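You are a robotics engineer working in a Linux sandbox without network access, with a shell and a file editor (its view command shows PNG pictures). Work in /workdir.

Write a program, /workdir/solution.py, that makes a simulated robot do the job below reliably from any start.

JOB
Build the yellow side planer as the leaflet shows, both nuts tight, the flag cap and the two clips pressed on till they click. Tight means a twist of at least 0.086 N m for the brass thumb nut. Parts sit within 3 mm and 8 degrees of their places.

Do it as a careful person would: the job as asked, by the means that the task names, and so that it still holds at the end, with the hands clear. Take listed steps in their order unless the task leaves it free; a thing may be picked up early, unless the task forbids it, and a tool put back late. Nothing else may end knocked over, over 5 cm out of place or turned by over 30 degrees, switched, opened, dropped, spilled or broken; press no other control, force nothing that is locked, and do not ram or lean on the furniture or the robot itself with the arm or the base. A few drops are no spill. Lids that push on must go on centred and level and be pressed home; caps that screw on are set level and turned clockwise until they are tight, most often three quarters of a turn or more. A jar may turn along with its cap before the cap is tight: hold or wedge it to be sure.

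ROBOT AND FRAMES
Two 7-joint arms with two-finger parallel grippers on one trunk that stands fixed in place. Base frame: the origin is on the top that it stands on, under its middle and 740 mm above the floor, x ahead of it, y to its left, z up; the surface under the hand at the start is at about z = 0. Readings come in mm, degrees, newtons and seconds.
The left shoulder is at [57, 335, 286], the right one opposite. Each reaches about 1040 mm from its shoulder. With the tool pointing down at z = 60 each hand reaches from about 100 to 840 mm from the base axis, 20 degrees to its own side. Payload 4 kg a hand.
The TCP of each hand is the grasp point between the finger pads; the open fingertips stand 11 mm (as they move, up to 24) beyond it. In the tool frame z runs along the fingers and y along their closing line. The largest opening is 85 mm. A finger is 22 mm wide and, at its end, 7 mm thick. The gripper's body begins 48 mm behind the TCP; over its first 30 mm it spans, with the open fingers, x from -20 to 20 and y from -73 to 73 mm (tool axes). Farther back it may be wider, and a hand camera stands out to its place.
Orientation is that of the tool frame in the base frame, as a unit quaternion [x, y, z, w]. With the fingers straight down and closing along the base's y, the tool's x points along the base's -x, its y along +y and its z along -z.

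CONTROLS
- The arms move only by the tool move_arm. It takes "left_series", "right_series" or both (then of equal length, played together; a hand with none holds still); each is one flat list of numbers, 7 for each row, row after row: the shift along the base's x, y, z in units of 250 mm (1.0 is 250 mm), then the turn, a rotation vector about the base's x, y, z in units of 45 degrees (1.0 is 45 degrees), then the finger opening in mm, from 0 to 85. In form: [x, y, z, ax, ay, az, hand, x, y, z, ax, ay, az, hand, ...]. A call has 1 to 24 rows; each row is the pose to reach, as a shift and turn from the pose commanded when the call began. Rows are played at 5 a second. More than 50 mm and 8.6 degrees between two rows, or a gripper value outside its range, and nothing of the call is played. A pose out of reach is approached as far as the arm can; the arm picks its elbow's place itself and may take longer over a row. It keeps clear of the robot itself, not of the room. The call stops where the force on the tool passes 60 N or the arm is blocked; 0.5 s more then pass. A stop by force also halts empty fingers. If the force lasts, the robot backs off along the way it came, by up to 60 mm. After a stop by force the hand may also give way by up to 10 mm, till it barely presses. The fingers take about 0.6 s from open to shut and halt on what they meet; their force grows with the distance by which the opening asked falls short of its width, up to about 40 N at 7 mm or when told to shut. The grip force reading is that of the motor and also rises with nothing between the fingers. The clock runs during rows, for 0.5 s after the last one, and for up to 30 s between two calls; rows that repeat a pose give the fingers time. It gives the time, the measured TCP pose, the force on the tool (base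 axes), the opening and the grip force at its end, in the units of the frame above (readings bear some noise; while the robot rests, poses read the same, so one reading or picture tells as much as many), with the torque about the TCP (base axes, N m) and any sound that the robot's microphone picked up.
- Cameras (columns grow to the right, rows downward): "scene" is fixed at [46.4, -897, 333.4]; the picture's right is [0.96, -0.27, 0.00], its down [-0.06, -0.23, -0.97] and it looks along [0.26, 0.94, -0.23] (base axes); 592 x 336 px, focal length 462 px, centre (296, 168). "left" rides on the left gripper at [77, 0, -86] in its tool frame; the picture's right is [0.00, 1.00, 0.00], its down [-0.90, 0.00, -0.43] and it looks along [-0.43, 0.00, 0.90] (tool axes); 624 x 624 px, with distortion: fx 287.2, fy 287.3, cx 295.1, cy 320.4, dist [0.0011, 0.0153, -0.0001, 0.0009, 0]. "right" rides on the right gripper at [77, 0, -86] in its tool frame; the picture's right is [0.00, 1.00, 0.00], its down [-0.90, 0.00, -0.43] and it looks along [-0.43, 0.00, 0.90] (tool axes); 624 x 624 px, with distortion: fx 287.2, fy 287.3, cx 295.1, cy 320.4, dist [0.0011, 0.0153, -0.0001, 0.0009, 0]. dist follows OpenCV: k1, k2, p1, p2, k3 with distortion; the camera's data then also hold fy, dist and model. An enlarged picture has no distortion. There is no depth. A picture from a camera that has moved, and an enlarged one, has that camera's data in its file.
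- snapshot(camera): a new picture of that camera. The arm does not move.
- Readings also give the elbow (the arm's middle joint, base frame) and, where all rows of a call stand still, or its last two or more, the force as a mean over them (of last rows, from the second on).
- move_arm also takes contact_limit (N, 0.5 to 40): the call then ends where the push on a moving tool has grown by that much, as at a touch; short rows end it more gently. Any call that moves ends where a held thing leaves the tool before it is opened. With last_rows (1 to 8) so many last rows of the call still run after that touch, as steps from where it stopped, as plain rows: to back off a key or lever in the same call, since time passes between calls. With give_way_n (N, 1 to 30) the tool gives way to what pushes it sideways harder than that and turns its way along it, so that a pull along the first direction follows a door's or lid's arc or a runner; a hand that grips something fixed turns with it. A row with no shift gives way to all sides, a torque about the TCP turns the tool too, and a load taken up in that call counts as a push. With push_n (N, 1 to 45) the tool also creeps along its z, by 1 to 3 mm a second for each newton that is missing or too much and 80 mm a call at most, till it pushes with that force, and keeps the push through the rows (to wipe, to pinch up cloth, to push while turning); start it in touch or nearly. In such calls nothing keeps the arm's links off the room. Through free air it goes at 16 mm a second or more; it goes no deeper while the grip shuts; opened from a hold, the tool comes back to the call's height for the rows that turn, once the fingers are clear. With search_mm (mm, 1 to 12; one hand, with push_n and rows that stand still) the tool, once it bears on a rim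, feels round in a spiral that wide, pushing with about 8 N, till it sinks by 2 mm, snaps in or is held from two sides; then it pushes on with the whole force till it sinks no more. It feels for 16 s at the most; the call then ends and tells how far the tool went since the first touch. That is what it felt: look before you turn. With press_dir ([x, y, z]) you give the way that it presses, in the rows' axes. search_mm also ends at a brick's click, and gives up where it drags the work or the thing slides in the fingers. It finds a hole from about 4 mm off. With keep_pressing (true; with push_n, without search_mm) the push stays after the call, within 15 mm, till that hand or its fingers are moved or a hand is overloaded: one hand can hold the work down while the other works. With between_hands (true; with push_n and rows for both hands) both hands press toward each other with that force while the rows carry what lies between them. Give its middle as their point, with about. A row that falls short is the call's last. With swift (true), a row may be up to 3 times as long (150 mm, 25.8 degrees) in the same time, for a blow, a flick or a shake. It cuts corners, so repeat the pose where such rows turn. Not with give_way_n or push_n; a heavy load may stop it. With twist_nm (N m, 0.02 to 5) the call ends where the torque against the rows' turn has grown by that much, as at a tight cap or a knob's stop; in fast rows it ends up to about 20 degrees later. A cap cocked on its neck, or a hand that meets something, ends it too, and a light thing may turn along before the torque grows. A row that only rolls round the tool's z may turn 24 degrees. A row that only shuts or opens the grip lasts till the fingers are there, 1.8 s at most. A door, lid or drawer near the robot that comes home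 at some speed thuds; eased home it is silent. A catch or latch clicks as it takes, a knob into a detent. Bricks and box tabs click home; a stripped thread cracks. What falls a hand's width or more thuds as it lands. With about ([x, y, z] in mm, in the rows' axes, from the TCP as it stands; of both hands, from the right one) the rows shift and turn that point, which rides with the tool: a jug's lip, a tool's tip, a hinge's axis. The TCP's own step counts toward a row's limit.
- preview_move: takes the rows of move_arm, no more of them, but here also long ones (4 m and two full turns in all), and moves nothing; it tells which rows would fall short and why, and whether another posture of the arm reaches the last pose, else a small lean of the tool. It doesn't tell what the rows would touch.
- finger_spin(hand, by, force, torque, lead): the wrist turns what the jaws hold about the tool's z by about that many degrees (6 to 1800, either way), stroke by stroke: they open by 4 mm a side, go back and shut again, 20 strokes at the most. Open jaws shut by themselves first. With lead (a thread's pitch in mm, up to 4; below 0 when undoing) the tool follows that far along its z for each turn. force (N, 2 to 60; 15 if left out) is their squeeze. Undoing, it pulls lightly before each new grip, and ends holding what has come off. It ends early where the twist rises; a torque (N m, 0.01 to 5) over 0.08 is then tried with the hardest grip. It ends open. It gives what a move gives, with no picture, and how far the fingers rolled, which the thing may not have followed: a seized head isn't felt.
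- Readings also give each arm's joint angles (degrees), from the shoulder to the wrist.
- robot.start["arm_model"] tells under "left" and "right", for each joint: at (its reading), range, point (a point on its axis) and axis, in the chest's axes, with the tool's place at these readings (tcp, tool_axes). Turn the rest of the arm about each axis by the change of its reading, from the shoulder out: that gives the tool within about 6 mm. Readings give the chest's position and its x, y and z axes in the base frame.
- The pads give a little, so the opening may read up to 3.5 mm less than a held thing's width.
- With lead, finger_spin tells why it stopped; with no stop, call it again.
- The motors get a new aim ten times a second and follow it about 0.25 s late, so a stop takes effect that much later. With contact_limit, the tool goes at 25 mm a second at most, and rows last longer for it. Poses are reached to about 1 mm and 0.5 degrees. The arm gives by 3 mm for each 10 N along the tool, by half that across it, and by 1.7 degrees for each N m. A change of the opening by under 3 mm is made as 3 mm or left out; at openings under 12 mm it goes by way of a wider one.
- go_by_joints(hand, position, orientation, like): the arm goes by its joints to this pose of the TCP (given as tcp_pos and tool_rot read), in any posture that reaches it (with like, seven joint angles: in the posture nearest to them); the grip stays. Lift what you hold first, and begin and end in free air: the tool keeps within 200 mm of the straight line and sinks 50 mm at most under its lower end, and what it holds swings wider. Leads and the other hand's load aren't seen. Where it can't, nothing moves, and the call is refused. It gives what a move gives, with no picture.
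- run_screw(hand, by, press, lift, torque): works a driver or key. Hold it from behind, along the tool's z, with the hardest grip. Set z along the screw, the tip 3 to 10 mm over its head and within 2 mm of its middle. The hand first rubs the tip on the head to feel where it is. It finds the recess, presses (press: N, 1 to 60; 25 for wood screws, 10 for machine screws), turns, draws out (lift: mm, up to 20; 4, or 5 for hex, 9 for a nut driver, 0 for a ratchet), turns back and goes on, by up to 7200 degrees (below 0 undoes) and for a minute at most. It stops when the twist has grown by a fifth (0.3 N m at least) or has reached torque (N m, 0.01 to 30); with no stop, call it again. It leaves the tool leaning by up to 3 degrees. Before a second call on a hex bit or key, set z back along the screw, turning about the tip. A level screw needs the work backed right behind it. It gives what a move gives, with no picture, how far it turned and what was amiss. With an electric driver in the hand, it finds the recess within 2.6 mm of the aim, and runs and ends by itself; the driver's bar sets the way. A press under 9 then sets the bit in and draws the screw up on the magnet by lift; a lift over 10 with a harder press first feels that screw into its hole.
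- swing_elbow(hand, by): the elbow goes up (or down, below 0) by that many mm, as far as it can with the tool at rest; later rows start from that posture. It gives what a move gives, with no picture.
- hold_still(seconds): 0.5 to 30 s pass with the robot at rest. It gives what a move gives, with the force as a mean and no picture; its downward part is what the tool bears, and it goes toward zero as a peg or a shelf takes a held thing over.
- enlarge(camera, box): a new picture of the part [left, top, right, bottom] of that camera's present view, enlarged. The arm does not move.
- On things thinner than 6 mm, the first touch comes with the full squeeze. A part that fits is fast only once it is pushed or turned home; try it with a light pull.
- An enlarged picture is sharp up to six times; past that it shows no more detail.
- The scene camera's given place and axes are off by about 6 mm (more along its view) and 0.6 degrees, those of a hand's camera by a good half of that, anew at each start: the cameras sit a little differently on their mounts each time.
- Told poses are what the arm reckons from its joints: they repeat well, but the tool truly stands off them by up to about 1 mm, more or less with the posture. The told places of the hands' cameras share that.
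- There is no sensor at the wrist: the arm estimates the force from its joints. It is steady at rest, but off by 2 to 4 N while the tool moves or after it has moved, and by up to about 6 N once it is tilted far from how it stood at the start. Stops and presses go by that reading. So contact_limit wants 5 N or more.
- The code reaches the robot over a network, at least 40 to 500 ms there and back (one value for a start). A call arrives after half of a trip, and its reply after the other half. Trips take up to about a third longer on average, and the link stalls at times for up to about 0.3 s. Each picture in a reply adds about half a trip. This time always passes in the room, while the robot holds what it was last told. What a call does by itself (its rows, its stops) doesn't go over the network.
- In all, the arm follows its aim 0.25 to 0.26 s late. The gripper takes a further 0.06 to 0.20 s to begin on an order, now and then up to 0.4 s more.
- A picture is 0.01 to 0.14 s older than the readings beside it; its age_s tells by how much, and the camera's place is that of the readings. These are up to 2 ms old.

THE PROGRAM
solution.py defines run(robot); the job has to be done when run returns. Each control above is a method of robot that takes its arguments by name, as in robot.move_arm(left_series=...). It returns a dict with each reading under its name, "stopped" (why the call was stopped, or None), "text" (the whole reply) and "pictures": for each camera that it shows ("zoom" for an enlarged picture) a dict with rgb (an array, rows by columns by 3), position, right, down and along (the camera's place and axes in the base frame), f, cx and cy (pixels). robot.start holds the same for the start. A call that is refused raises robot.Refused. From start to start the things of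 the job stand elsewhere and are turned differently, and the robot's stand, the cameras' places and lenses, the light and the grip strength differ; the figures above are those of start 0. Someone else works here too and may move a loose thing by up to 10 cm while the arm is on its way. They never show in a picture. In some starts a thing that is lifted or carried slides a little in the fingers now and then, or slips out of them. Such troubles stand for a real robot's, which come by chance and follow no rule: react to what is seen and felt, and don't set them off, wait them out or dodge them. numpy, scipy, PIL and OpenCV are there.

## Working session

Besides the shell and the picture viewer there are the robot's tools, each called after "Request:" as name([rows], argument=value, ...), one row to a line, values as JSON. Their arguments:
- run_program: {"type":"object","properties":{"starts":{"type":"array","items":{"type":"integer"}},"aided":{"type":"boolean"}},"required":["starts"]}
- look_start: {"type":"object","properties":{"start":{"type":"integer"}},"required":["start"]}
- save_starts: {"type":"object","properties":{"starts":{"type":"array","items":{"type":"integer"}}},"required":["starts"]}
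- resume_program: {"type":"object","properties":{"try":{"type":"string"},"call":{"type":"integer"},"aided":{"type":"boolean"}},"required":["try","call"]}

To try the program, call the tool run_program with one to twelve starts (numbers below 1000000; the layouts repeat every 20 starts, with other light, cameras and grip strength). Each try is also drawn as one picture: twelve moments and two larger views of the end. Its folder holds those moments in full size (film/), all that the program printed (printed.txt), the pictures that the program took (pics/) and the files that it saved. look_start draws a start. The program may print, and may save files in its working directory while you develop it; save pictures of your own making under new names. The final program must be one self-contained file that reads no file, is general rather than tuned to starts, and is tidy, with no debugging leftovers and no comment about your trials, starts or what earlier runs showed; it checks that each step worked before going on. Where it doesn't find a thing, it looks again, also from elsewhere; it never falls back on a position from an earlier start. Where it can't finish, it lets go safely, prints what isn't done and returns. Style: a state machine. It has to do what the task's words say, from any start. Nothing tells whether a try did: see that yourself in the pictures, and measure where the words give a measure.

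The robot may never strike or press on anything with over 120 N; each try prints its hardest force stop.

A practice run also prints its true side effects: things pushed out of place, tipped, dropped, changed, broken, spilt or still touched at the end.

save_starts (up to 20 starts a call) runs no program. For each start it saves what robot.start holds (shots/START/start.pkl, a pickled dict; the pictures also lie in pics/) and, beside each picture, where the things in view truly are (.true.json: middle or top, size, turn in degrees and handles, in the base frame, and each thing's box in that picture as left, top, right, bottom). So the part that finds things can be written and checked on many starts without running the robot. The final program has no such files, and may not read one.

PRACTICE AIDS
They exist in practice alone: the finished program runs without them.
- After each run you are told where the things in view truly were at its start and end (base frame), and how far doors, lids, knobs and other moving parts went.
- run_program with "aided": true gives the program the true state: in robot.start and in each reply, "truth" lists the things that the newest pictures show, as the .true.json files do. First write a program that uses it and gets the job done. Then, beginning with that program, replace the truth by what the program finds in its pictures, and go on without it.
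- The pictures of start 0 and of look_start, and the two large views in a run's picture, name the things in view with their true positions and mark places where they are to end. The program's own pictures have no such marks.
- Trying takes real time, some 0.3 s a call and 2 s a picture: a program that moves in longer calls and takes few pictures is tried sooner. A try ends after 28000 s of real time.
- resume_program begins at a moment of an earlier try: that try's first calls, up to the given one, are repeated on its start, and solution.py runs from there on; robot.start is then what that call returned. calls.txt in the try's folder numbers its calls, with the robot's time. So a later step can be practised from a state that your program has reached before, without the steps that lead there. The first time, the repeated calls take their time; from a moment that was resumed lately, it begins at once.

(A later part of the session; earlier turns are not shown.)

```bash
cd /workdir && wc -l src/*.py dev/debug.py dev/dbg2.py && cat src/j_job.py
```

```text
   203 src/a_geom.py
   133 src/b_parts.py
   247 src/c_fit.py
   240 src/d_arm.py
   169 src/e_kinds.py
   166 src/f_world.py
   340 src/g_plan.py
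   174 src/h_see.py
   307 src/i_eyes.py
   367 src/j_job.py
    34 dev/debug.py
   101 dev/dbg2.py
  2481 total


# ---------------------------------------------------------------- the job, as a state machine

class State(enum.Enum):
    FIND_HULL = enum.auto()
    CALIBRATE = enum.auto()
    SURVEY = enum.auto()
    CHOOSE = enum.auto()
    APPROACH = enum.auto()
    GRASP = enum.auto()
    CARRY = enum.auto()
    SET_ASIDE = enum.auto()
    INSERT = enum.auto()
    SCREW = enum.auto()
    PRESS = enum.auto()
    RELEASE = enum.auto()
    INSPECT = enum.auto()
    RECOVER = enum.auto()
    FINISH = enum.auto()
    END = enum.auto()


MISREADINGS = ValueError, cv2.error, QhullError        # what a picture that shows nothing usable can lead to
PATIENCE = 10               # setbacks that one step may have
INSPECTIONS = 3             # at most, before the cover and at the end
TOUCH, FIRM, HARDEST_PRESS = 8.0, 18.0, 52.0        # N
TIGHT = 0.18                # N m
THREAD_PITCH = 0.8
NUT_GRIP = 16.0, 24.0       # the openings with which a nut is held and let go
LOOK_FROM = 55.0            # how far above a grip the hand stops for a close look
NEXT = {"set": State.RELEASE, "screw": State.SCREW, "press": State.PRESS}
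RETRIES = [(0, 0), (0, 0), (1.2, 0), (-1.2, 0), (0, 1.2), (0, -1.2), (2.4, 0), (-2.4, 0)]


class Job:
    """Each state is the method of its name, and returns the next state."""

    def __init__(self, robot):
        self.link = Link(robot)
        self.arms = [Arm(self.link, name) for name in ("left", "right")]
        self.world = World()
        self.planner = Planner(self.world, self.arms)
        self.router = Planner(self.world, self.arms, slack=1)
        self.crew = Crew(self.planner)
        self.eyes = Eyes(self.crew)
        self.calibrated = False
        self.plan = None
        self.held = None            # the held part's pose in the tool's frame
        self.seat = None            # where it is going, as the working arm tells it
        self.barred = []
        self.inspections = collections.Counter()
        self.setbacks = collections.Counter()

    def run(self, state=State.FIND_HULL):
        while state is not State.END:
            try:
                state = getattr(self, state.name.lower())()
            except (Setback, *MISREADINGS) as setback:
                print(f"{state.name}: {setback}")
                state = State.RECOVER if self.patient() else State.FINISH

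    def patient(self):
        """Counts a setback against the present step, and tells whether to go on with it."""
        step = next(iter(self.world.todo), None)
        self.setbacks[step] += 1
        return self.setbacks[step] <= PATIENCE

    def find_hull(self):
        self.world.set_board(levelled(self.eyes.find_hull()))
        return State.CALIBRATE

    def calibrate(self):
        hulls = [self.eyes.calibrate(arm) for arm in self.arms]
        self.world.set_board(raised(hulls[1], BOARD_TOP - hulls[1][2, 3]))
        for arm, hull in zip(self.arms, hulls):
            arm.offset = self.world.board[:3, 3] - hull[:3, 3]
            arm.aim = shift(*arm.offset) @ arm.aim
        self.calibrated = True
        return State.SURVEY

    def survey(self):
        self.eyes.survey()
        return State.CHOOSE

    def choose(self):
        world = self.world
        for step, thing in itertools.product(world.todo, list(world.loose)):
            if step.kind is world.todo[0].kind and step.way == "set" and thing in world.loose and world.is_on(step, thing):
                world.loose.remove(thing)
                world.build_in(step, world.seat(step, thing.pose))
        step = next(iter(world.todo), None)
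        if (step is None or step.kind is COVER) and self.inspections[step] < INSPECTIONS:
            return State.INSPECT
        if step is None:
            return State.FINISH
        things = [thing for thing in world.loose if thing.kind is step.kind]
        if not things:
            world.loose = []
            raise Setback(f"no {step.kind.name} is to be seen")
        self.plan = self.planner.choose(things, step, self.barred)
        if self.plan is None:
            self.barred = []
            self.eyes.doubts += things
            raise Setback(f"the {step.kind.name} lies where no hand can take it")
        return State.APPROACH

    def approach(self):
        plan, world = self.plan, self.world
        arm, thing = plan.arm, plan.thing
        pick = thing.pose @ plan.grip.taking
        self.barred.append((arm, pick))
        if np.linalg.norm(step_between(arm.aim, raised(pick, LOOK_FROM))) > 25:
            self.crew.travel(arm, pick, plan.joints)
        arm.opening = plan.opening
        arm.move(raised(pick, LOOK_FROM), raised(pick, LOOK_FROM))
        seen = self.eyes.confirm(arm, thing)
        if seen is None:
            self.eyes.doubts.append(thing)
            raise Setback(f"the {thing.kind.name} is not where it was seen")
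        self.barred.pop()
        plan.thing = world.loose[world.loose.index(thing)] = seen
        change = np.linalg.norm(step_between(pick, plan.thing.pose @ plan.grip.taking))
        if change < 9 and self.planner.pick_cost(plan.thing, plan.grip)[0] < np.inf:
            return State.GRASP
        return State.CHOOSE if self.patient() else State.FINISH

    def grasp(self):
        plan, world = self.plan, self.world
        arm, thing, grip = plan.arm, plan.thing, plan.grip
        pick = thing.pose @ grip.taking
        self.barred.append((arm, pick))
        arm.opening = opening = self.planner.pick_cost(thing, grip)[1]
        arm.move(raised(pick, LOOK_FROM - 10))
        if arm.feel(pick, TOUCH + 2, step=5) and arm.tool[2, 3] > pick[2, 3] + 2:
            raise Setback(f"the fingers met something on their way down to the {thing.kind.name}")
        miss = (inv(arm.tool) @ pick)[:3, 3] * (1, 0, 1)
        arm.set_opening(grip.width - thing.kind.squeeze)
        if not self.holding():
            arm.set_opening(opening)
            self.eyes.doubts.append(thing)
            raise Setback(f"the fingers did not shut on the {thing.kind.name}")
        world.loose.remove(thing)
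        self.held = shift(*miss) @ inv(grip.tool)
        if plan.goal.step and world.is_on(plan.goal.step, thing):
            self.seat = shift(*thing.pose[:2, 3] - plan.goal.pose[:2, 3]) @ plan.goal.pose
            return NEXT[plan.goal.step.way]
        arm.move(raised(arm.aim, LIFT), step=8)
        return State.CARRY

    def holding(self):
        arm, width = self.plan.arm, self.plan.grip.width
        return 0.72 * width < arm.width < width + 4 and arm.reading("finger_force") > 0.9

    def look_in_hand(self):
        """Measures the held part's pose; returns the grip as it really is."""
        plan = self.plan
        if not self.holding():
            raise Setback(f"the {plan.thing.kind.name} has slipped out of the fingers")
        fit = self.eyes.in_hand(plan.arm, plan.thing.kind, self.held)
        if fit.support > 0.5:
            self.held = fit.pose
        return Grip(inv(self.held), inv(self.held), plan.grip.width)

    def carry(self):
        plan = self.plan
        arm, grip = plan.arm, self.look_in_hand()
        for goal in self.router.goals_for(plan, grip):
            way = self.router.carriage(arm, arm.joints, arm.aim, plan.thing, grip, goal)
            if way:
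                plan.goal = goal
                arm.follow(way)
                return State.INSERT if goal.step else State.SET_ASIDE
        self.put_down()
        raise Setback(f"the {plan.thing.kind.name} can be set nowhere as it is held")

    def put_down(self):
        """Lowers what is held onto whatever is under it, and lets go."""
        arm = self.plan.arm
        lowest = self.plan.thing.kind.shape.lowest(arm.tool @ self.held)
        arm.feel(raised(arm.aim, -max(1.0, lowest)), TOUCH - 2, step=5)
        self.let_go()

    def let_go(self):
        arm = self.plan.arm
        arm.set_opening(self.plan.grip.width + 8)
        self.held = None
        arm.move(raised(arm.aim, LOOK_FROM - 10), step=15)

    def set_aside(self):
        plan = self.plan
        grip = self.look_in_hand()
        place, early = plan.goal.pose @ grip.tool, self.router.place_cost(plan.thing, grip, plan.goal)[1]
        plan.arm.move(raised(place, early + 6), step=8)
        plan.arm.feel(raised(place, early or -plan.thing.kind.overshoot), TOUCH - 2)
        self.let_go()
        self.world.loose.append(Thing(plan.thing.kind, plan.goal.pose))
        return State.CHOOSE if self.patient() else State.FINISH

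    def insert(self):
        plan, world = self.plan, self.world
        arm, kind, step = plan.arm, plan.thing.kind, plan.goal.step
        for offset in RETRIES:
            hull = self.look_at_base()
            grip = self.look_in_hand()
            plan.goal.pose = world.seat(step, plan.goal.pose)
            self.seat = hull @ inv(world.hull.pose) @ plan.goal.pose
            cost, early = self.router.place_cost(plan.thing, grip, plan.goal)
            if cost == np.inf:
                break
            place = self.seat @ grip.tool
            across = place[:3, 1] * (1, 1, 0)
            place = shift(*offset[0] * np.cross(across, EZ) + offset[1] * across) @ place
            arm.move(raised(place, kind.engages + HOVER), raised(place, kind.engages + 4), step=8)
            if self.lower(raised(place, early or -kind.overshoot), early):
                return NEXT[step.way]
            arm.move(raised(arm.aim, place[2, 3] - arm.aim[2, 3] + kind.engages + HOVER), step=8)
        print(f"INSERT: the {kind.name} did not go on; it is taken anew")
        plan.goal = Goal(plan.thing.pose)
        return State.CARRY if self.patient() else State.FINISH

    def lower(self, goal, early):
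        """Lowers the held part gently, then firmly, then feeling round. Tells whether it has found its seat."""
        arm, kind, step = self.plan.arm, self.plan.thing.kind, self.plan.goal.step
        centred = np.hypot(*apply(inv(self.held), (0, 0, fingertip(arm.width) - 5))[:2]) < 12
        enough = max(step.leeway, kind.drops + 1.2)
        arm.feel(goal, TOUCH)
        height = self.height()
        for _ in range(3):
            if not centred and step.leeway + early < height < kind.engages - 4:
                arm.stir(FIRM)
                arm.feel(goal, 0.6 * FIRM)
                height = self.height()
        if height > step.leeway + early and centred and not kind.gentle:
            arm.feel(goal, FIRM)
            height = self.height()
        if height > enough and centred and not kind.gentle:
            arm.search()
            height = self.height()
        return height <= enough

    def height(self):
        """How far above its seat the held part is seen; infinite if it is askew."""
        self.look_in_hand()
        T = self.plan.arm.tool @ self.held
        return self.plan.thing.kind.height(T, self.seat) if np.linalg.norm(step_between(self.seat, T)[3:]) < 6 else np.inf

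    def look_at_base(self):
        """The hull's pose as the working arm tells it. A held cover hides the hull, and is taken aside for that."""
        arm, kind = self.plan.arm, self.plan.thing.kind
        hover = arm.aim
        if kind is COVER:
            arm.move(raised(hover, 30), shift(90, 0, 30) @ hover)
        hull = self.eyes.base(arm, [(kind.shape, arm.tool @ self.held)])
        if kind is COVER:
            arm.move(raised(hover, 30), hover)
        return hull

    def screw(self):
        arm = self.plan.arm
        shut, wide = NUT_GRIP
        left = (arm.tool @ self.held)[2, 3] - self.seat[2, 3]
        lowest = pose(swing(arm.aim[:3, 2], -EZ) @ arm.aim[:3, :3], self.seat[:3, 3] + EZ * (1.8 + fingertip(shut)))

        def at(roll, strokes):
            return raised(lowest, max(0.0, left - THREAD_PITCH * strokes / 5)) @ turn(EZ, roll)

        axis = shift(*(arm.tool @ self.held)[:3, 3])
        arm.play([axis @ turn(-EZ, roll) @ inv(axis) @ arm.aim for roll in np.linspace(0, STROKE, 5)[1:]], [shut] * 4)
        arm.set_opening(wide)
        self.held = None
        arm.move(at(STROKE, 0))
        rolls = np.array([1, -1, -3, -3, -1, 1, 3, 3]) * STROKE / 3
        count = int(np.clip(left / THREAD_PITCH * 180 / STROKE - 8, 0, 30))
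        if count and arm.play([at(roll, k) for k in range(count) for roll in rolls], ([wide] * 3 + [shut] * 4 + [wide]) * count)["stopped"]:
            raise Setback("the hand met something as it turned the nut")
        tight = 0
        for k in range(count, count + 30):
            arm.opening = wide
            arm.move(at(-STROKE, k))
            reply = self.link.call("finger_spin", hand=arm.name, by=2 * STROKE, force=15, torque=TIGHT, lead=THREAD_PITCH)
            arm.aim, arm.opening = arm.tool, arm.width
            if "nothing" in str(reply["stopped"]):
                break
            tight = tight + 1 if "twist" in str(reply["stopped"]) else 0
            if tight == 2:
                return State.RELEASE
        raise Setback("the nut did not get tight")

    def press(self):
        arm, snaps = self.plan.arm, self.link.snaps
        start, resting = arm.aim, arm.reading("ft_force")[2]
        for depth in np.arange(2.5, 36, 2.5):
            stopped = arm.play([raised(start, 1.2 - depth)] + [raised(start, -depth)] * 2)["stopped"]
            if stopped or self.link.snaps > snaps or arm.reading("ft_force")[2] - resting > HARDEST_PRESS:
                break
        arm.play(line(arm.aim, raised(start, arm.tool[2, 3] - start[2, 3] - 1), 5, 5))
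        if self.link.snaps > snaps or arm.feel(raised(arm.aim, self.plan.goal.engages + HOVER), TOUCH):
            return State.RELEASE
        print(f"PRESS: the {self.plan.thing.kind.name} did not click")
        return State.INSERT if self.patient() else State.FINISH

    def release(self):
        plan, world = self.plan, self.world
        arm, step = plan.arm, plan.goal.step
        self.let_go()
        if step.way != "set":
            self.seat = self.eyes.base(arm, [(step.kind.shape, self.seat)]) @ inv(world.hull.pose) @ world.seat(step, self.seat)
        seen = self.eyes.near_seat(arm, step.kind, self.seat)
        if seen is None:
            raise Setback(f"the {step.kind.name} is not on its seat")
        if not is_home(seen, self.seat):
            print(f"RELEASE: the {step.kind.name} is caught above its seat; it is taken anew")
            world.loose.append(seen)
            return State.CHOOSE if self.patient() else State.FINISH
        world.build_in(step, world.seat(step, self.seat))
        self.barred = []
        return State.CHOOSE

    def inspect(self):
        """Looks over what the cover is about to hide or, at the end, over the parts on top."""
        world, arm = self.world, self.plan.arm
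        stage = next(iter(world.todo), None)
        self.inspections[stage] += 1
        if not self.crew.hover(arm, looking_down(*world.hull.pose[:2, 3], 190)):
            raise Setback(f"the {arm.name} arm does not reach over the hull")
        hull = self.eyes.base(arm)
        amiss = [step for step, seat in world.seats.items() if (stage or step.way == "press")
                 and not is_home(self.eyes.near_seat(arm, step.kind, hull @ seat, world.built[step]), hull @ seat)]
        for step in amiss:
            world.take_out(step)
        if amiss:
            raise Setback("no longer on its seat: " + ", ".join(step.kind.name for step in amiss))
        self.inspections[stage] = INSPECTIONS
        return State.CHOOSE

    def recover(self):
        for arm in self.arms:
            arm.aim = arm.tool
        if self.held is not None and self.holding():
            self.plan.arm.move(raised(self.plan.arm.aim, LIFT), step=8)
            return State.CARRY
        self.unhand()
        return State.SURVEY if self.calibrated else State.FIND_HULL

    def unhand(self):
        """Opens fingers that are shut on nothing, or on something that they do not carry."""
        self.held = None
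        if self.plan and self.plan.arm.opening < self.plan.grip.width:
            self.plan.arm.set_opening(max(self.plan.arm.width, self.plan.grip.width) + 8)

    def finish(self):
        with contextlib.suppress(Setback):
            if self.held is not None and self.holding():
                self.put_down()
        with contextlib.suppress(Setback):
            self.unhand()
        for arm in self.arms:
            with contextlib.suppress(Setback):
                self.crew.park(arm)
        todo = [step.kind.name for step in self.world.todo]
        print("Not done: " + ", ".join(todo) if todo else "The planer is built.")
        return State.END


def run(robot):
    Job(robot).run()
```

```bash
cd /workdir && cat src/d_arm.py src/e_kinds.py
```

```text
# ---------------------------------------------------------------- the arms

class Setback(Exception):
    """A move did not go as planned; the step has to be taken up anew."""


class Refusal(Setback):
    """The robot did not take a call."""


class Shortfall(Setback):
    """An arm did not reach as far as it was told to."""


class Chain:
    """An arm's kinematics."""

    SWIVELS = (0, -35, 35, -70, 70)

    def __init__(self, model, chest):
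        self.limits = np.array(model["range"])
        self.axes, self.points = unit(model["axis"]), np.array(model["point"]) + chest
        self.home = pose(np.array(model["tool_axes"]).T, np.array(model["tcp"]) + chest)
        self.home, self.points, self.axes = self.forward(-np.array(model["at"]))
        self.signs = np.sign(self.axes.sum(axis=1))
        self.shoulder = np.r_[self.points[0, :2], self.points[1, 2]]
        self.wrist = apply(inv(self.home), self.points[5])

    def forward(self, joints):
        """The tool's pose, and a point on each joint's axis with its direction."""
        rot, at, points, axes = np.eye(3), np.zeros(3), np.empty((7, 3)), np.empty((7, 3))
        for k, (point, axis) in enumerate(zip(self.points, self.axes)):
            points[k], axes[k] = rot @ point + at, rot @ axis
            rot = rot @ rotation(axis * joints[k])
            at = points[k] - rot @ point
        return pose(rot, at) @ self.home, points, axes

    def follow(self, joints, goal, rounds=2):
        """The joints after a short step to the goal, made with the least joint motion."""
        for _ in range(rounds):
            tool, points, axes = self.forward(joints)
            slope = np.r_[np.radians(np.cross(axes, tool[:3, 3] - points)).T, axes.T]
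            joints = joints + slope.T @ np.linalg.solve(slope @ slope.T + 1e-4 * np.eye(6), step_between(tool, goal))
        return joints

    def spare(self, joints):
        return np.minimum(joints - self.limits[:, 0], self.limits[:, 1] - joints)

    def strain(self, joints):
        """Grows toward the joints' limits, and is infinite close to them."""
        spare = self.spare(joints)
        if spare.min() < 3.0:
            return np.inf
        return float(np.sum(np.clip(1 - spare / (30, 20, 30, 12, 40, 15, 25), 0, 1) ** 2)
                     + 0.3 * (joints[2] / 70) ** 2 + 0.3 * (joints[4] / 90) ** 2)

    def postures(self, goal):
        """Rough joint angles that reach the goal with the elbow up, the easiest first."""
        upper, fore = np.diff(self.points[[1, 3, 5], 2])
        x, y, z = apply(goal, self.wrist) - self.shoulder
        bend = (x * x + y * y + z * z - upper ** 2 - fore ** 2) / (2 * upper * fore)
        found = []
        for swivel in np.radians(self.SWIVELS) if abs(bend) < 0.95 else ():
            out = fore * np.sqrt(1 - bend ** 2)
            if x * x + y * y <= (out * np.sin(swivel)) ** 2:
                continue
            ahead = np.sqrt(x * x + y * y - (out * np.sin(swivel)) ** 2)
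            arm = np.degrees([np.arctan2(y, x) - np.arctan2(out * np.sin(swivel), ahead),
                              np.arctan2(ahead, z) - np.arctan2(out * np.cos(swivel), upper + fore * bend),
                              swivel, np.arccos(bend)])
            rest = functools.reduce(np.matmul, [rotation(axis * a) for axis, a in zip((EZ, EY, EZ, EY), arm)]).T
            rest = rest @ goal[:3, :3] @ self.home[:3, :3].T
            for s in (1, -1):
                wrist = np.degrees([np.arctan2(s * rest[1, 2], s * rest[0, 2]), s * np.arccos(np.clip(rest[2, 2], -1, 1)),
                                    np.arctan2(s * rest[2, 1], -s * rest[2, 0])])
                joints = np.r_[arm, wrist] * self.signs
                found.append((self.strain(joints), joints))
        return sorted((entry for entry in found if entry[0] < np.inf), key=lambda entry: entry[0])

    def bones(self, joints):
        """Centres of balls that fill the arm: six for the upper arm, then the forearm, the wrist and the links' overhangs."""
        tool, points, _ = self.forward(joints)
        shoulder, elbow, wrist = points[[1, 3, 5]]
        return np.vstack([np.linspace(shoulder, elbow, 6), np.linspace(elbow, wrist, 6)[1:],
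                          np.linspace(wrist, apply(tool, (0, 0, -170)), 4)[1:],
                          elbow + 25 * unit(elbow - shoulder), wrist + 35 * unit(wrist - elbow)])


def line(start, goal, step, turn_step):
    """Poses from the start (left out) to the goal."""
    change = step_between(start, goal)
    count = int(max(np.linalg.norm(change[:3]) / step, np.linalg.norm(change[3:]) / turn_step) + 0.999) or 1
    return [nudged(start, change * k / count) for k in range(1, count + 1)]


class Link:
    """The robot, its newest readings, and how many snaps it has heard."""

    def __init__(self, robot):
        self.robot = robot
        self.readings = robot.start
        self.snaps = 0

    def call(self, control, **arguments):
        try:
            reply = getattr(self.robot, control)(**arguments)
        except self.robot.Refused as refusal:
            raise Refusal(f"{control} was refused: {refusal}") from refusal
        if "left_tcp_pos" in reply:
            self.readings = reply
        self.snaps += any(sound in str(reply.get("heard")) for sound in ("snap", "click"))
        return reply


class Arm:
    """One arm with its hand and camera. Poses are in the frame that both arms share."""

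    PITCH = np.radians(25.5)
    NOMINAL_MOUNT = pose(np.c_[EY, (-np.cos(PITCH), 0, -np.sin(PITCH)), (-np.sin(PITCH), 0, np.cos(PITCH))], (77, 0, -86))

    def __init__(self, link, name):
        start = link.robot.start
        self.link = link
        self.name = name
        self.chain = Chain(start["arm_model"][name], np.array(start["chest position"]))
        self.lens = start["pictures"][name]
        self.mount = self.NOMINAL_MOUNT
        self.wood = USUAL_WOOD              # how its camera shows the board
        self.offset = np.zeros(3)           # from what this arm tells to the shared frame
        self.aim = self.tool                # the pose last commanded
        self.opening = min(85.0, self.width)

    def reading(self, what):
        return np.array(self.link.readings[f"{self.name}_{what}"], float)

    @property
    def tool(self):
        return pose(Rotation.from_quat(self.reading("tool_rot")).as_matrix(), self.reading("tcp_pos") + self.offset)

    @property
    def joints(self):
        return self.reading("joint angles")

    @property
    def width(self):
        return float(self.reading("grip_width"))

    def play(self, poses, openings=None, **options):
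        """Runs through the poses, one for each row. Returns the last reply; a stop ends the run."""
        openings = [self.opening] * len(poses) if openings is None else openings
        for first in range(0, len(poses), 24):
            chunk, widths = poses[first:first + 24], openings[first:first + 24]
            rows = [np.r_[step_between(self.aim, goal) / (250, 250, 250, 45, 45, 45), width] for goal, width in zip(chunk, widths)]
            reply = self.link.call("move_arm", **{f"{self.name}_series": np.ravel(rows).tolist()}, **options)
            self.aim, self.opening = chunk[-1], widths[-1]
            if reply["stopped"] or options.keys() & {"push_n", "give_way_n"} or "out of reach" in reply["text"]:
                self.aim = self.tool
            if reply["stopped"]:
                break
        return reply

    def move(self, *goals, step=30.0):
        """Goes through the goals in straight lines, in free air."""
        poses = [self.aim]
        for goal in goals:
            poses += line(poses[-1], goal, step, 6.0)
        self.follow(poses[1:])

    def follow(self, poses):
        """Runs through the poses, in free air."""
        self.check(poses[-1], self.play(poses))

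    def feel(self, goal, force, step=3.0):
        """Goes straight toward the goal till it meets that force. Tells whether it did."""
        start, change = self.aim, step_between(self.aim, goal)
        reply = self.play(line(start, goal, step, 2.0), contact_limit=force)
        if "on the row's line" in reply["text"]:
            self.aim = nudged(start, change * (step_between(start, self.tool)[:3] @ change[:3]) / (change[:3] @ change[:3]))
        return bool(reply["stopped"])

    def search(self):
        """Feels round, from a rim that a held part bears on, till the part sinks."""
        if not self.play([self.aim], push_n=12, search_mm=4, press_dir=[0, 0, -1])["stopped"]:
            self.go_by_joints(self.tool, self.joints)       # takes the load off

    def stir(self, force):
        """Moves in a small level circle, bearing down a little, so that a held part slips off an edge."""
        start = self.aim
        self.play([shift(*point) @ start for point in np.vstack([ring(0, 0, -1, 1.6, 12), -EZ])], contact_limit=force)
        self.play([start])

    def set_opening(self, opening):
        self.play([self.aim], [float(np.clip(opening, 0, 85))])

    def go_by_joints(self, goal, joints):
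        """Goes to the goal in that posture. Where that is refused it goes by halves, and may end close by."""
        share = 1.0
        for _ in range(14):
            between = self.joints + share * (joints - self.joints)
            tool = goal if share == 1 else self.chain.forward(between)[0]
            try:
                reply = self.link.call("go_by_joints", hand=self.name, position=(tool[:3, 3] - self.offset).tolist(),
                                       orientation=Rotation.from_matrix(tool[:3, :3]).as_quat().tolist(), like=between.tolist())
            except Refusal:
                if np.abs(joints - self.joints).max() < 12:
                    return
                share /= 2
                continue
            self.aim = tool
            self.check(tool, reply)
            if share == 1:
                return
            share = 1.0
        raise Setback(f"the {self.name} arm finds no way")

    def check(self, goal, reply):
        miss = step_between(self.tool, goal)
        if reply["stopped"]:
            self.aim = self.tool
            raise Setback(f"the {self.name} arm was stopped: {reply['stopped']}")
        if np.linalg.norm(miss[:3]) > 6 or np.linalg.norm(miss[3:]) > 3:
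            self.aim = self.tool
            raise Shortfall(f"the {self.name} arm fell short")

    def look(self, points=None, border=6.0):
        """A view that takes in the points with a border (mm), or all that the camera sees."""
        size = self.lens["rgb"].shape[0]
        middle, half = np.full(2, size / 2), size / 2
        if points is not None:
            pixels, depth = View(self.lens, self.tool @ self.mount).project(points)
            low, high = np.clip([pixels.min(axis=0), pixels.max(axis=0)], 0, size)
            half = np.clip((high - low).max() / 2 + border * self.lens["f"] / np.median(depth), size / 12, size / 2)
            middle = np.clip((low + high) / 2, half, size - half)
        window = [int(round(v)) for v in np.r_[middle - half, middle + half]]
        picture = self.link.call("enlarge", camera=self.name, box=window)["pictures"]["zoom"]
        u, _, vt = np.linalg.svd(np.c_[picture["right"], picture["down"], picture["along"]])
        tool = pose(u @ vt @ self.NOMINAL_MOUNT[:3, :3].T, self.tool[:3, 3])
        return View(picture, tool @ self.mount, [(hand_shape(round(self.width, 1)), tool)], tool, self.wood)


# ---------------------------------------------------------------- how each kind of part lies, is held and goes on

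UPRIGHT, ON_SIDE, UPSIDE_DOWN = np.eye(4), turn(EY, 90), turn(EY, 180)
ROUND = 24
ALL_ROUND, ACROSS_X, ACROSS_Y = range(0, 360, 360 // ROUND), (90, 270), (0, 180)
TILTS = [base + tilt for base in (0, 90, 180, 270) for tilt in (-30, -20, -10, 0, 10, 20, 30, 37, 45, 53)]
ASIDES = (0, -5, 5)


@dataclass(eq=False)
class Pinch:
    """A place at which to hold a part. With no yaw and no tilt the tool points down its z and closes along its y."""
    place: np.ndarray
    yaws: tuple
    width: float
    insets: tuple           # how far behind the fingertips the place may lie, the best first
    tilts: tuple = tuple(TILTS)
    asides: tuple = (0,)    # how far off the pads' middle line it may lie
    cost: float = 0.0


@dataclass(eq=False)
class Grip:
    tool: np.ndarray        # the tool's pose in the part's frame, once the part is held
    taking: np.ndarray      # and while the fingers shut: they turn the part by the difference
    width: float
    cost: float = 0.0


@dataclass(eq=False)
class Kind:
    name: str
    shape: Shape
    colour: str
    pinches: list
    rests: list                     # the turns in which it lies on a top, the usual one first
    symmetry: int = 1               # in how many turns about its z it looks the same
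    reversible: bool = False        # whether it looks the same upside down
    gentle: bool = False            # whether more than a touch would swing it in the fingers
    engages: float = 10.0           # how far above its seat it meets what guides it
    drops: float = 0.0              # from how far above its seat it may be let go
    overshoot: float = 2.5          # how far past its seat it is aimed, to be sure of a touch
    squeeze: float = 85.0           # by how much the opening asked falls short of its width
    steepest: float = 62.0          # how far the tool may lean as it is set in place
    painted: Shape = None           # the part of it that has its colour
    balance: np.ndarray = None      # its centre of weight

    def __post_init__(self):
        self.painted = self.painted or self.shape
        self.balance = self.shape.skin().mean(axis=0) if self.balance is None else self.balance

    @property
    def soft(self):
        return self.squeeze < 10

    @property
    def plain(self):
        """Its colour, if it has that all over."""
        return self.colour if self.painted is self.shape else None

    def askew(self, T):
        return min(angle_between(T[2, :3], rest[2, :3]) for rest in self.rests) > 4

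    def usual(self, T):
        """Of the poses in which the part looks as it does in that one, one that is close to a rest."""
        alike = [T @ turn(EZ, 360 * k / self.symmetry) for k in range(self.symmetry)]
        alike += [T @ shift(*2 * self.shape.middle) @ UPSIDE_DOWN] if self.reversible else []
        return max(alike, key=lambda A: min(0.9, max(A[2, :3] @ rest[2, :3] for rest in self.rests)))

    def height(self, T, seat):
        """How far the part at that pose is above its seat; a raised corner of its body counts, too."""
        corners = self.shape.solids[0].corners
        return max(T[2, 3] - seat[2, 3], (apply(T, corners) - apply(seat, corners))[:, 2].max() - 1)

    def grips(self, T, cramped=False):
        """The grips from above for the part at that pose; for a cramped place also skew ones, and at the pads' edges."""
        skews = [(0, 0, 0), (18, 0, 0), (-18, 0, 0), (0, 0, 20), (0, 0, -20)] if cramped else [(0, 0, 0)]
        for pinch in self.pinches:
            for yaw, tilt, skew in itertools.product(pinch.yaws, pinch.tilts, skews):
                if skew[2] and pinch.yaws is ALL_ROUND and abs(T[2, 2]) > 0.9:
                    continue
                square = pinch.place @ turn(EZ, yaw) @ turn(EY, 180 + tilt)
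                skewed = square @ pose(rotation(skew))
                up = T[2, :3] @ skewed[:3, :3]
                if up[0] < -0.45 or abs(up[1]) > 0.45 or up[2] > -0.57:
                    continue
                for inset, aside in itertools.product(pinch.insets, ASIDES + (-8, 8) if cramped else pinch.asides):
                    back = shift(aside, 0, inset - fingertip(pinch.width - 2))
                    cost = pinch.cost + (abs(inset - pinch.insets[0]) + abs(aside)) / 8 + any(skew)
                    yield Grip(square @ back, skewed @ back, pinch.width, cost)


def foam_kind(name, length):
    places, tilts = (0, -10, 10) if length < 60 else (0,), TILTS[1:8]
    pinches = [Pinch(shift(0, y, 14), ACROSS_X, 49, (3, 6, 9), tilts, cost=abs(y) / 25) for y in places]
    if length < 60:
        pinches += [Pinch(shift(x, 0, 14), ACROSS_Y, 49, (3, 6, 9), tilts, cost=abs(x) / 25) for x in places]
    else:
        pinches += [Pinch(shift(0, y, 14), ACROSS_X, 49, (6, 9), tilts, cost=2.5) for y in (-25, 25)]
    return Kind(name, foam_shape(length), "white", pinches, [UPRIGHT], 4 if length < 60 else 2,
                gentle=True, drops=6, overshoot=0, squeeze=9, painted=Shape([box((-24, 24), (0.5 - length / 2, length / 2 - 0.5), (17, 18))]))


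def bracket_kind(name, post, height):
    place = shift(0, post, min(height - 8, 30))
    return Kind(name, bracket_shape(post, height), "black",
                [Pinch(place, ACROSS_X, 12, (7, 4)), Pinch(place, ACROSS_Y, 12, (7, 4), cost=1.0)],
                [UPRIGHT, ON_SIDE, turn(EY, -90), turn(EX, -90)], engages=16, drops=2, steepest=35)


def endwise(length, insets):
    return Pinch(shift(z=length / 2) @ turn(EX, 90), ACROSS_Y, length, insets, cost=2.0)


def clip_kind(colour):
    pinches = [Pinch(shift(z=16), ACROSS_Y, 15, (4, 2, 7)), Pinch(shift(z=26), ACROSS_X, 14, (4, 2, 7), cost=0.7),
               Pinch(shift(z=21), ACROSS_Y, 14.6, (4, 2), cost=1.0), Pinch(shift(z=7), ACROSS_Y, 16, (4, 2), cost=1.5),
               Pinch(shift(z=6), ACROSS_X, 16, (4, 2), cost=2.0), Pinch(shift(z=28), ACROSS_X, 14, (12,), (0,)), endwise(42, (4, 2))]
    return Kind(f"{colour} clip", clip_shape(), colour, pinches, [ON_SIDE, UPRIGHT, turn(EX, 90)], 2, engages=9.5)


SLUG = Kind("slug", slug_shape(), "grey",
            [Pinch(shift(z=14), ALL_ROUND, 15, (3, 6), asides=ASIDES), Pinch(shift(z=9), ALL_ROUND, 15, (5, 3), cost=0.5),
             endwise(18, (4, 2))], [UPRIGHT, ON_SIDE], ROUND, reversible=True, gentle=True, drops=6)
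LONG_FOAM, SHORT_FOAM = foam_kind("long foam float", 114), foam_kind("short foam float", 49)
COVER = Kind("cover", cover_shape(), "yellow", [Pinch(shift(-30, -8, 21), ACROSS_X, 10, (6,), (0, 15))], [UPRIGHT],
             engages=29, drops=18, steepest=20)
TOW_ARM, TAIL_BRACKET = bracket_kind("tow arm", 38, 49.5), bracket_kind("tail bracket", 36, 21.2)
NUT = Kind("thumb nut", nut_shape(), "brass", [Pinch(shift(z=7), ALL_ROUND, 17.5, (4.5, 2.5), asides=ASIDES), endwise(12.5, (5, 3))],
           [UPRIGHT, UPSIDE_DOWN, ON_SIDE], ROUND, steepest=3)
FLAG = Kind("flag", flag_shape(), "orange", [Pinch(shift(z=5), ACROSS_Y, 16, (3.5, 2), range(-15, 31, 15))], [UPRIGHT],
            engages=18, drops=3, steepest=20, painted=Shape(flag_shape().solids[2:]), balance=np.array([20, -1, 3]))
CAP = Kind("flag cap", cap_shape(), "black", [Pinch(shift(z=5.5), ALL_ROUND, 13.5, (4, 2), asides=ASIDES), endwise(12, (4, 2))],
           [UPRIGHT, UPSIDE_DOWN, ON_SIDE], ROUND, steepest=20)
RED_CLIP, BLUE_CLIP = clip_kind("red"), clip_kind("blue")
HULL = Kind("hull", hull_shape(), "yellow", [], [UPRIGHT])
PARTS = [COVER, LONG_FOAM, SHORT_FOAM, FLAG, RED_CLIP, BLUE_CLIP, NUT, TOW_ARM, TAIL_BRACKET, SLUG, CAP]

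DECK = 26.6                         # the cover's top, in the hull's frame
POCKET_FLOOR = HALF_THICKNESS - POCKET_DEPTH
IN_JIG = {HULL: footed(HULL.shape, 0), COVER: footed(COVER.shape, HALF_THICKNESS - DECK)}


@dataclass(eq=False)
class Step:
    kind: Kind
    seat: np.ndarray        # in the hull's frame
    way: str = "set"        # "set", "screw" or "press"

    @property
    def leeway(self):
        """A part that gets this close above its seat has found it."""
        return {"set": 2.8, "screw": 7.6, "press": 5.0}[self.way]


STEPS = [Step(SLUG, shift(x, y, POCKET_FLOOR + 1)) for x, y in SLUG_HOLES] + [
    Step(LONG_FOAM, shift(13, np.mean(POCKETS[0]), POCKET_FLOOR)),
    Step(SHORT_FOAM, shift(13, np.mean(POCKETS[1]), POCKET_FLOOR)),
    Step(COVER, shift(z=DECK - HALF_THICKNESS)),
    Step(TOW_ARM, shift(*STUDS[0], DECK)),
    Step(TAIL_BRACKET, shift(*STUDS[1], DECK)),
    Step(NUT, shift(*STUDS[0], DECK + 6), "screw"),
    Step(NUT, shift(*STUDS[1], DECK + 6), "screw"),
    Step(FLAG, shift(*PIVOT, DECK)),
    Step(CAP, shift(*PIVOT, DECK + 9.3), "press"),
    Step(RED_CLIP, shift(STUDS[0][0], STUDS[0][1] + 38, DECK + 49.5), "press"),
    Step(BLUE_CLIP, shift(STUDS[1][0], STUDS[1][1] + 36, DECK + 21.2), "press")]
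```

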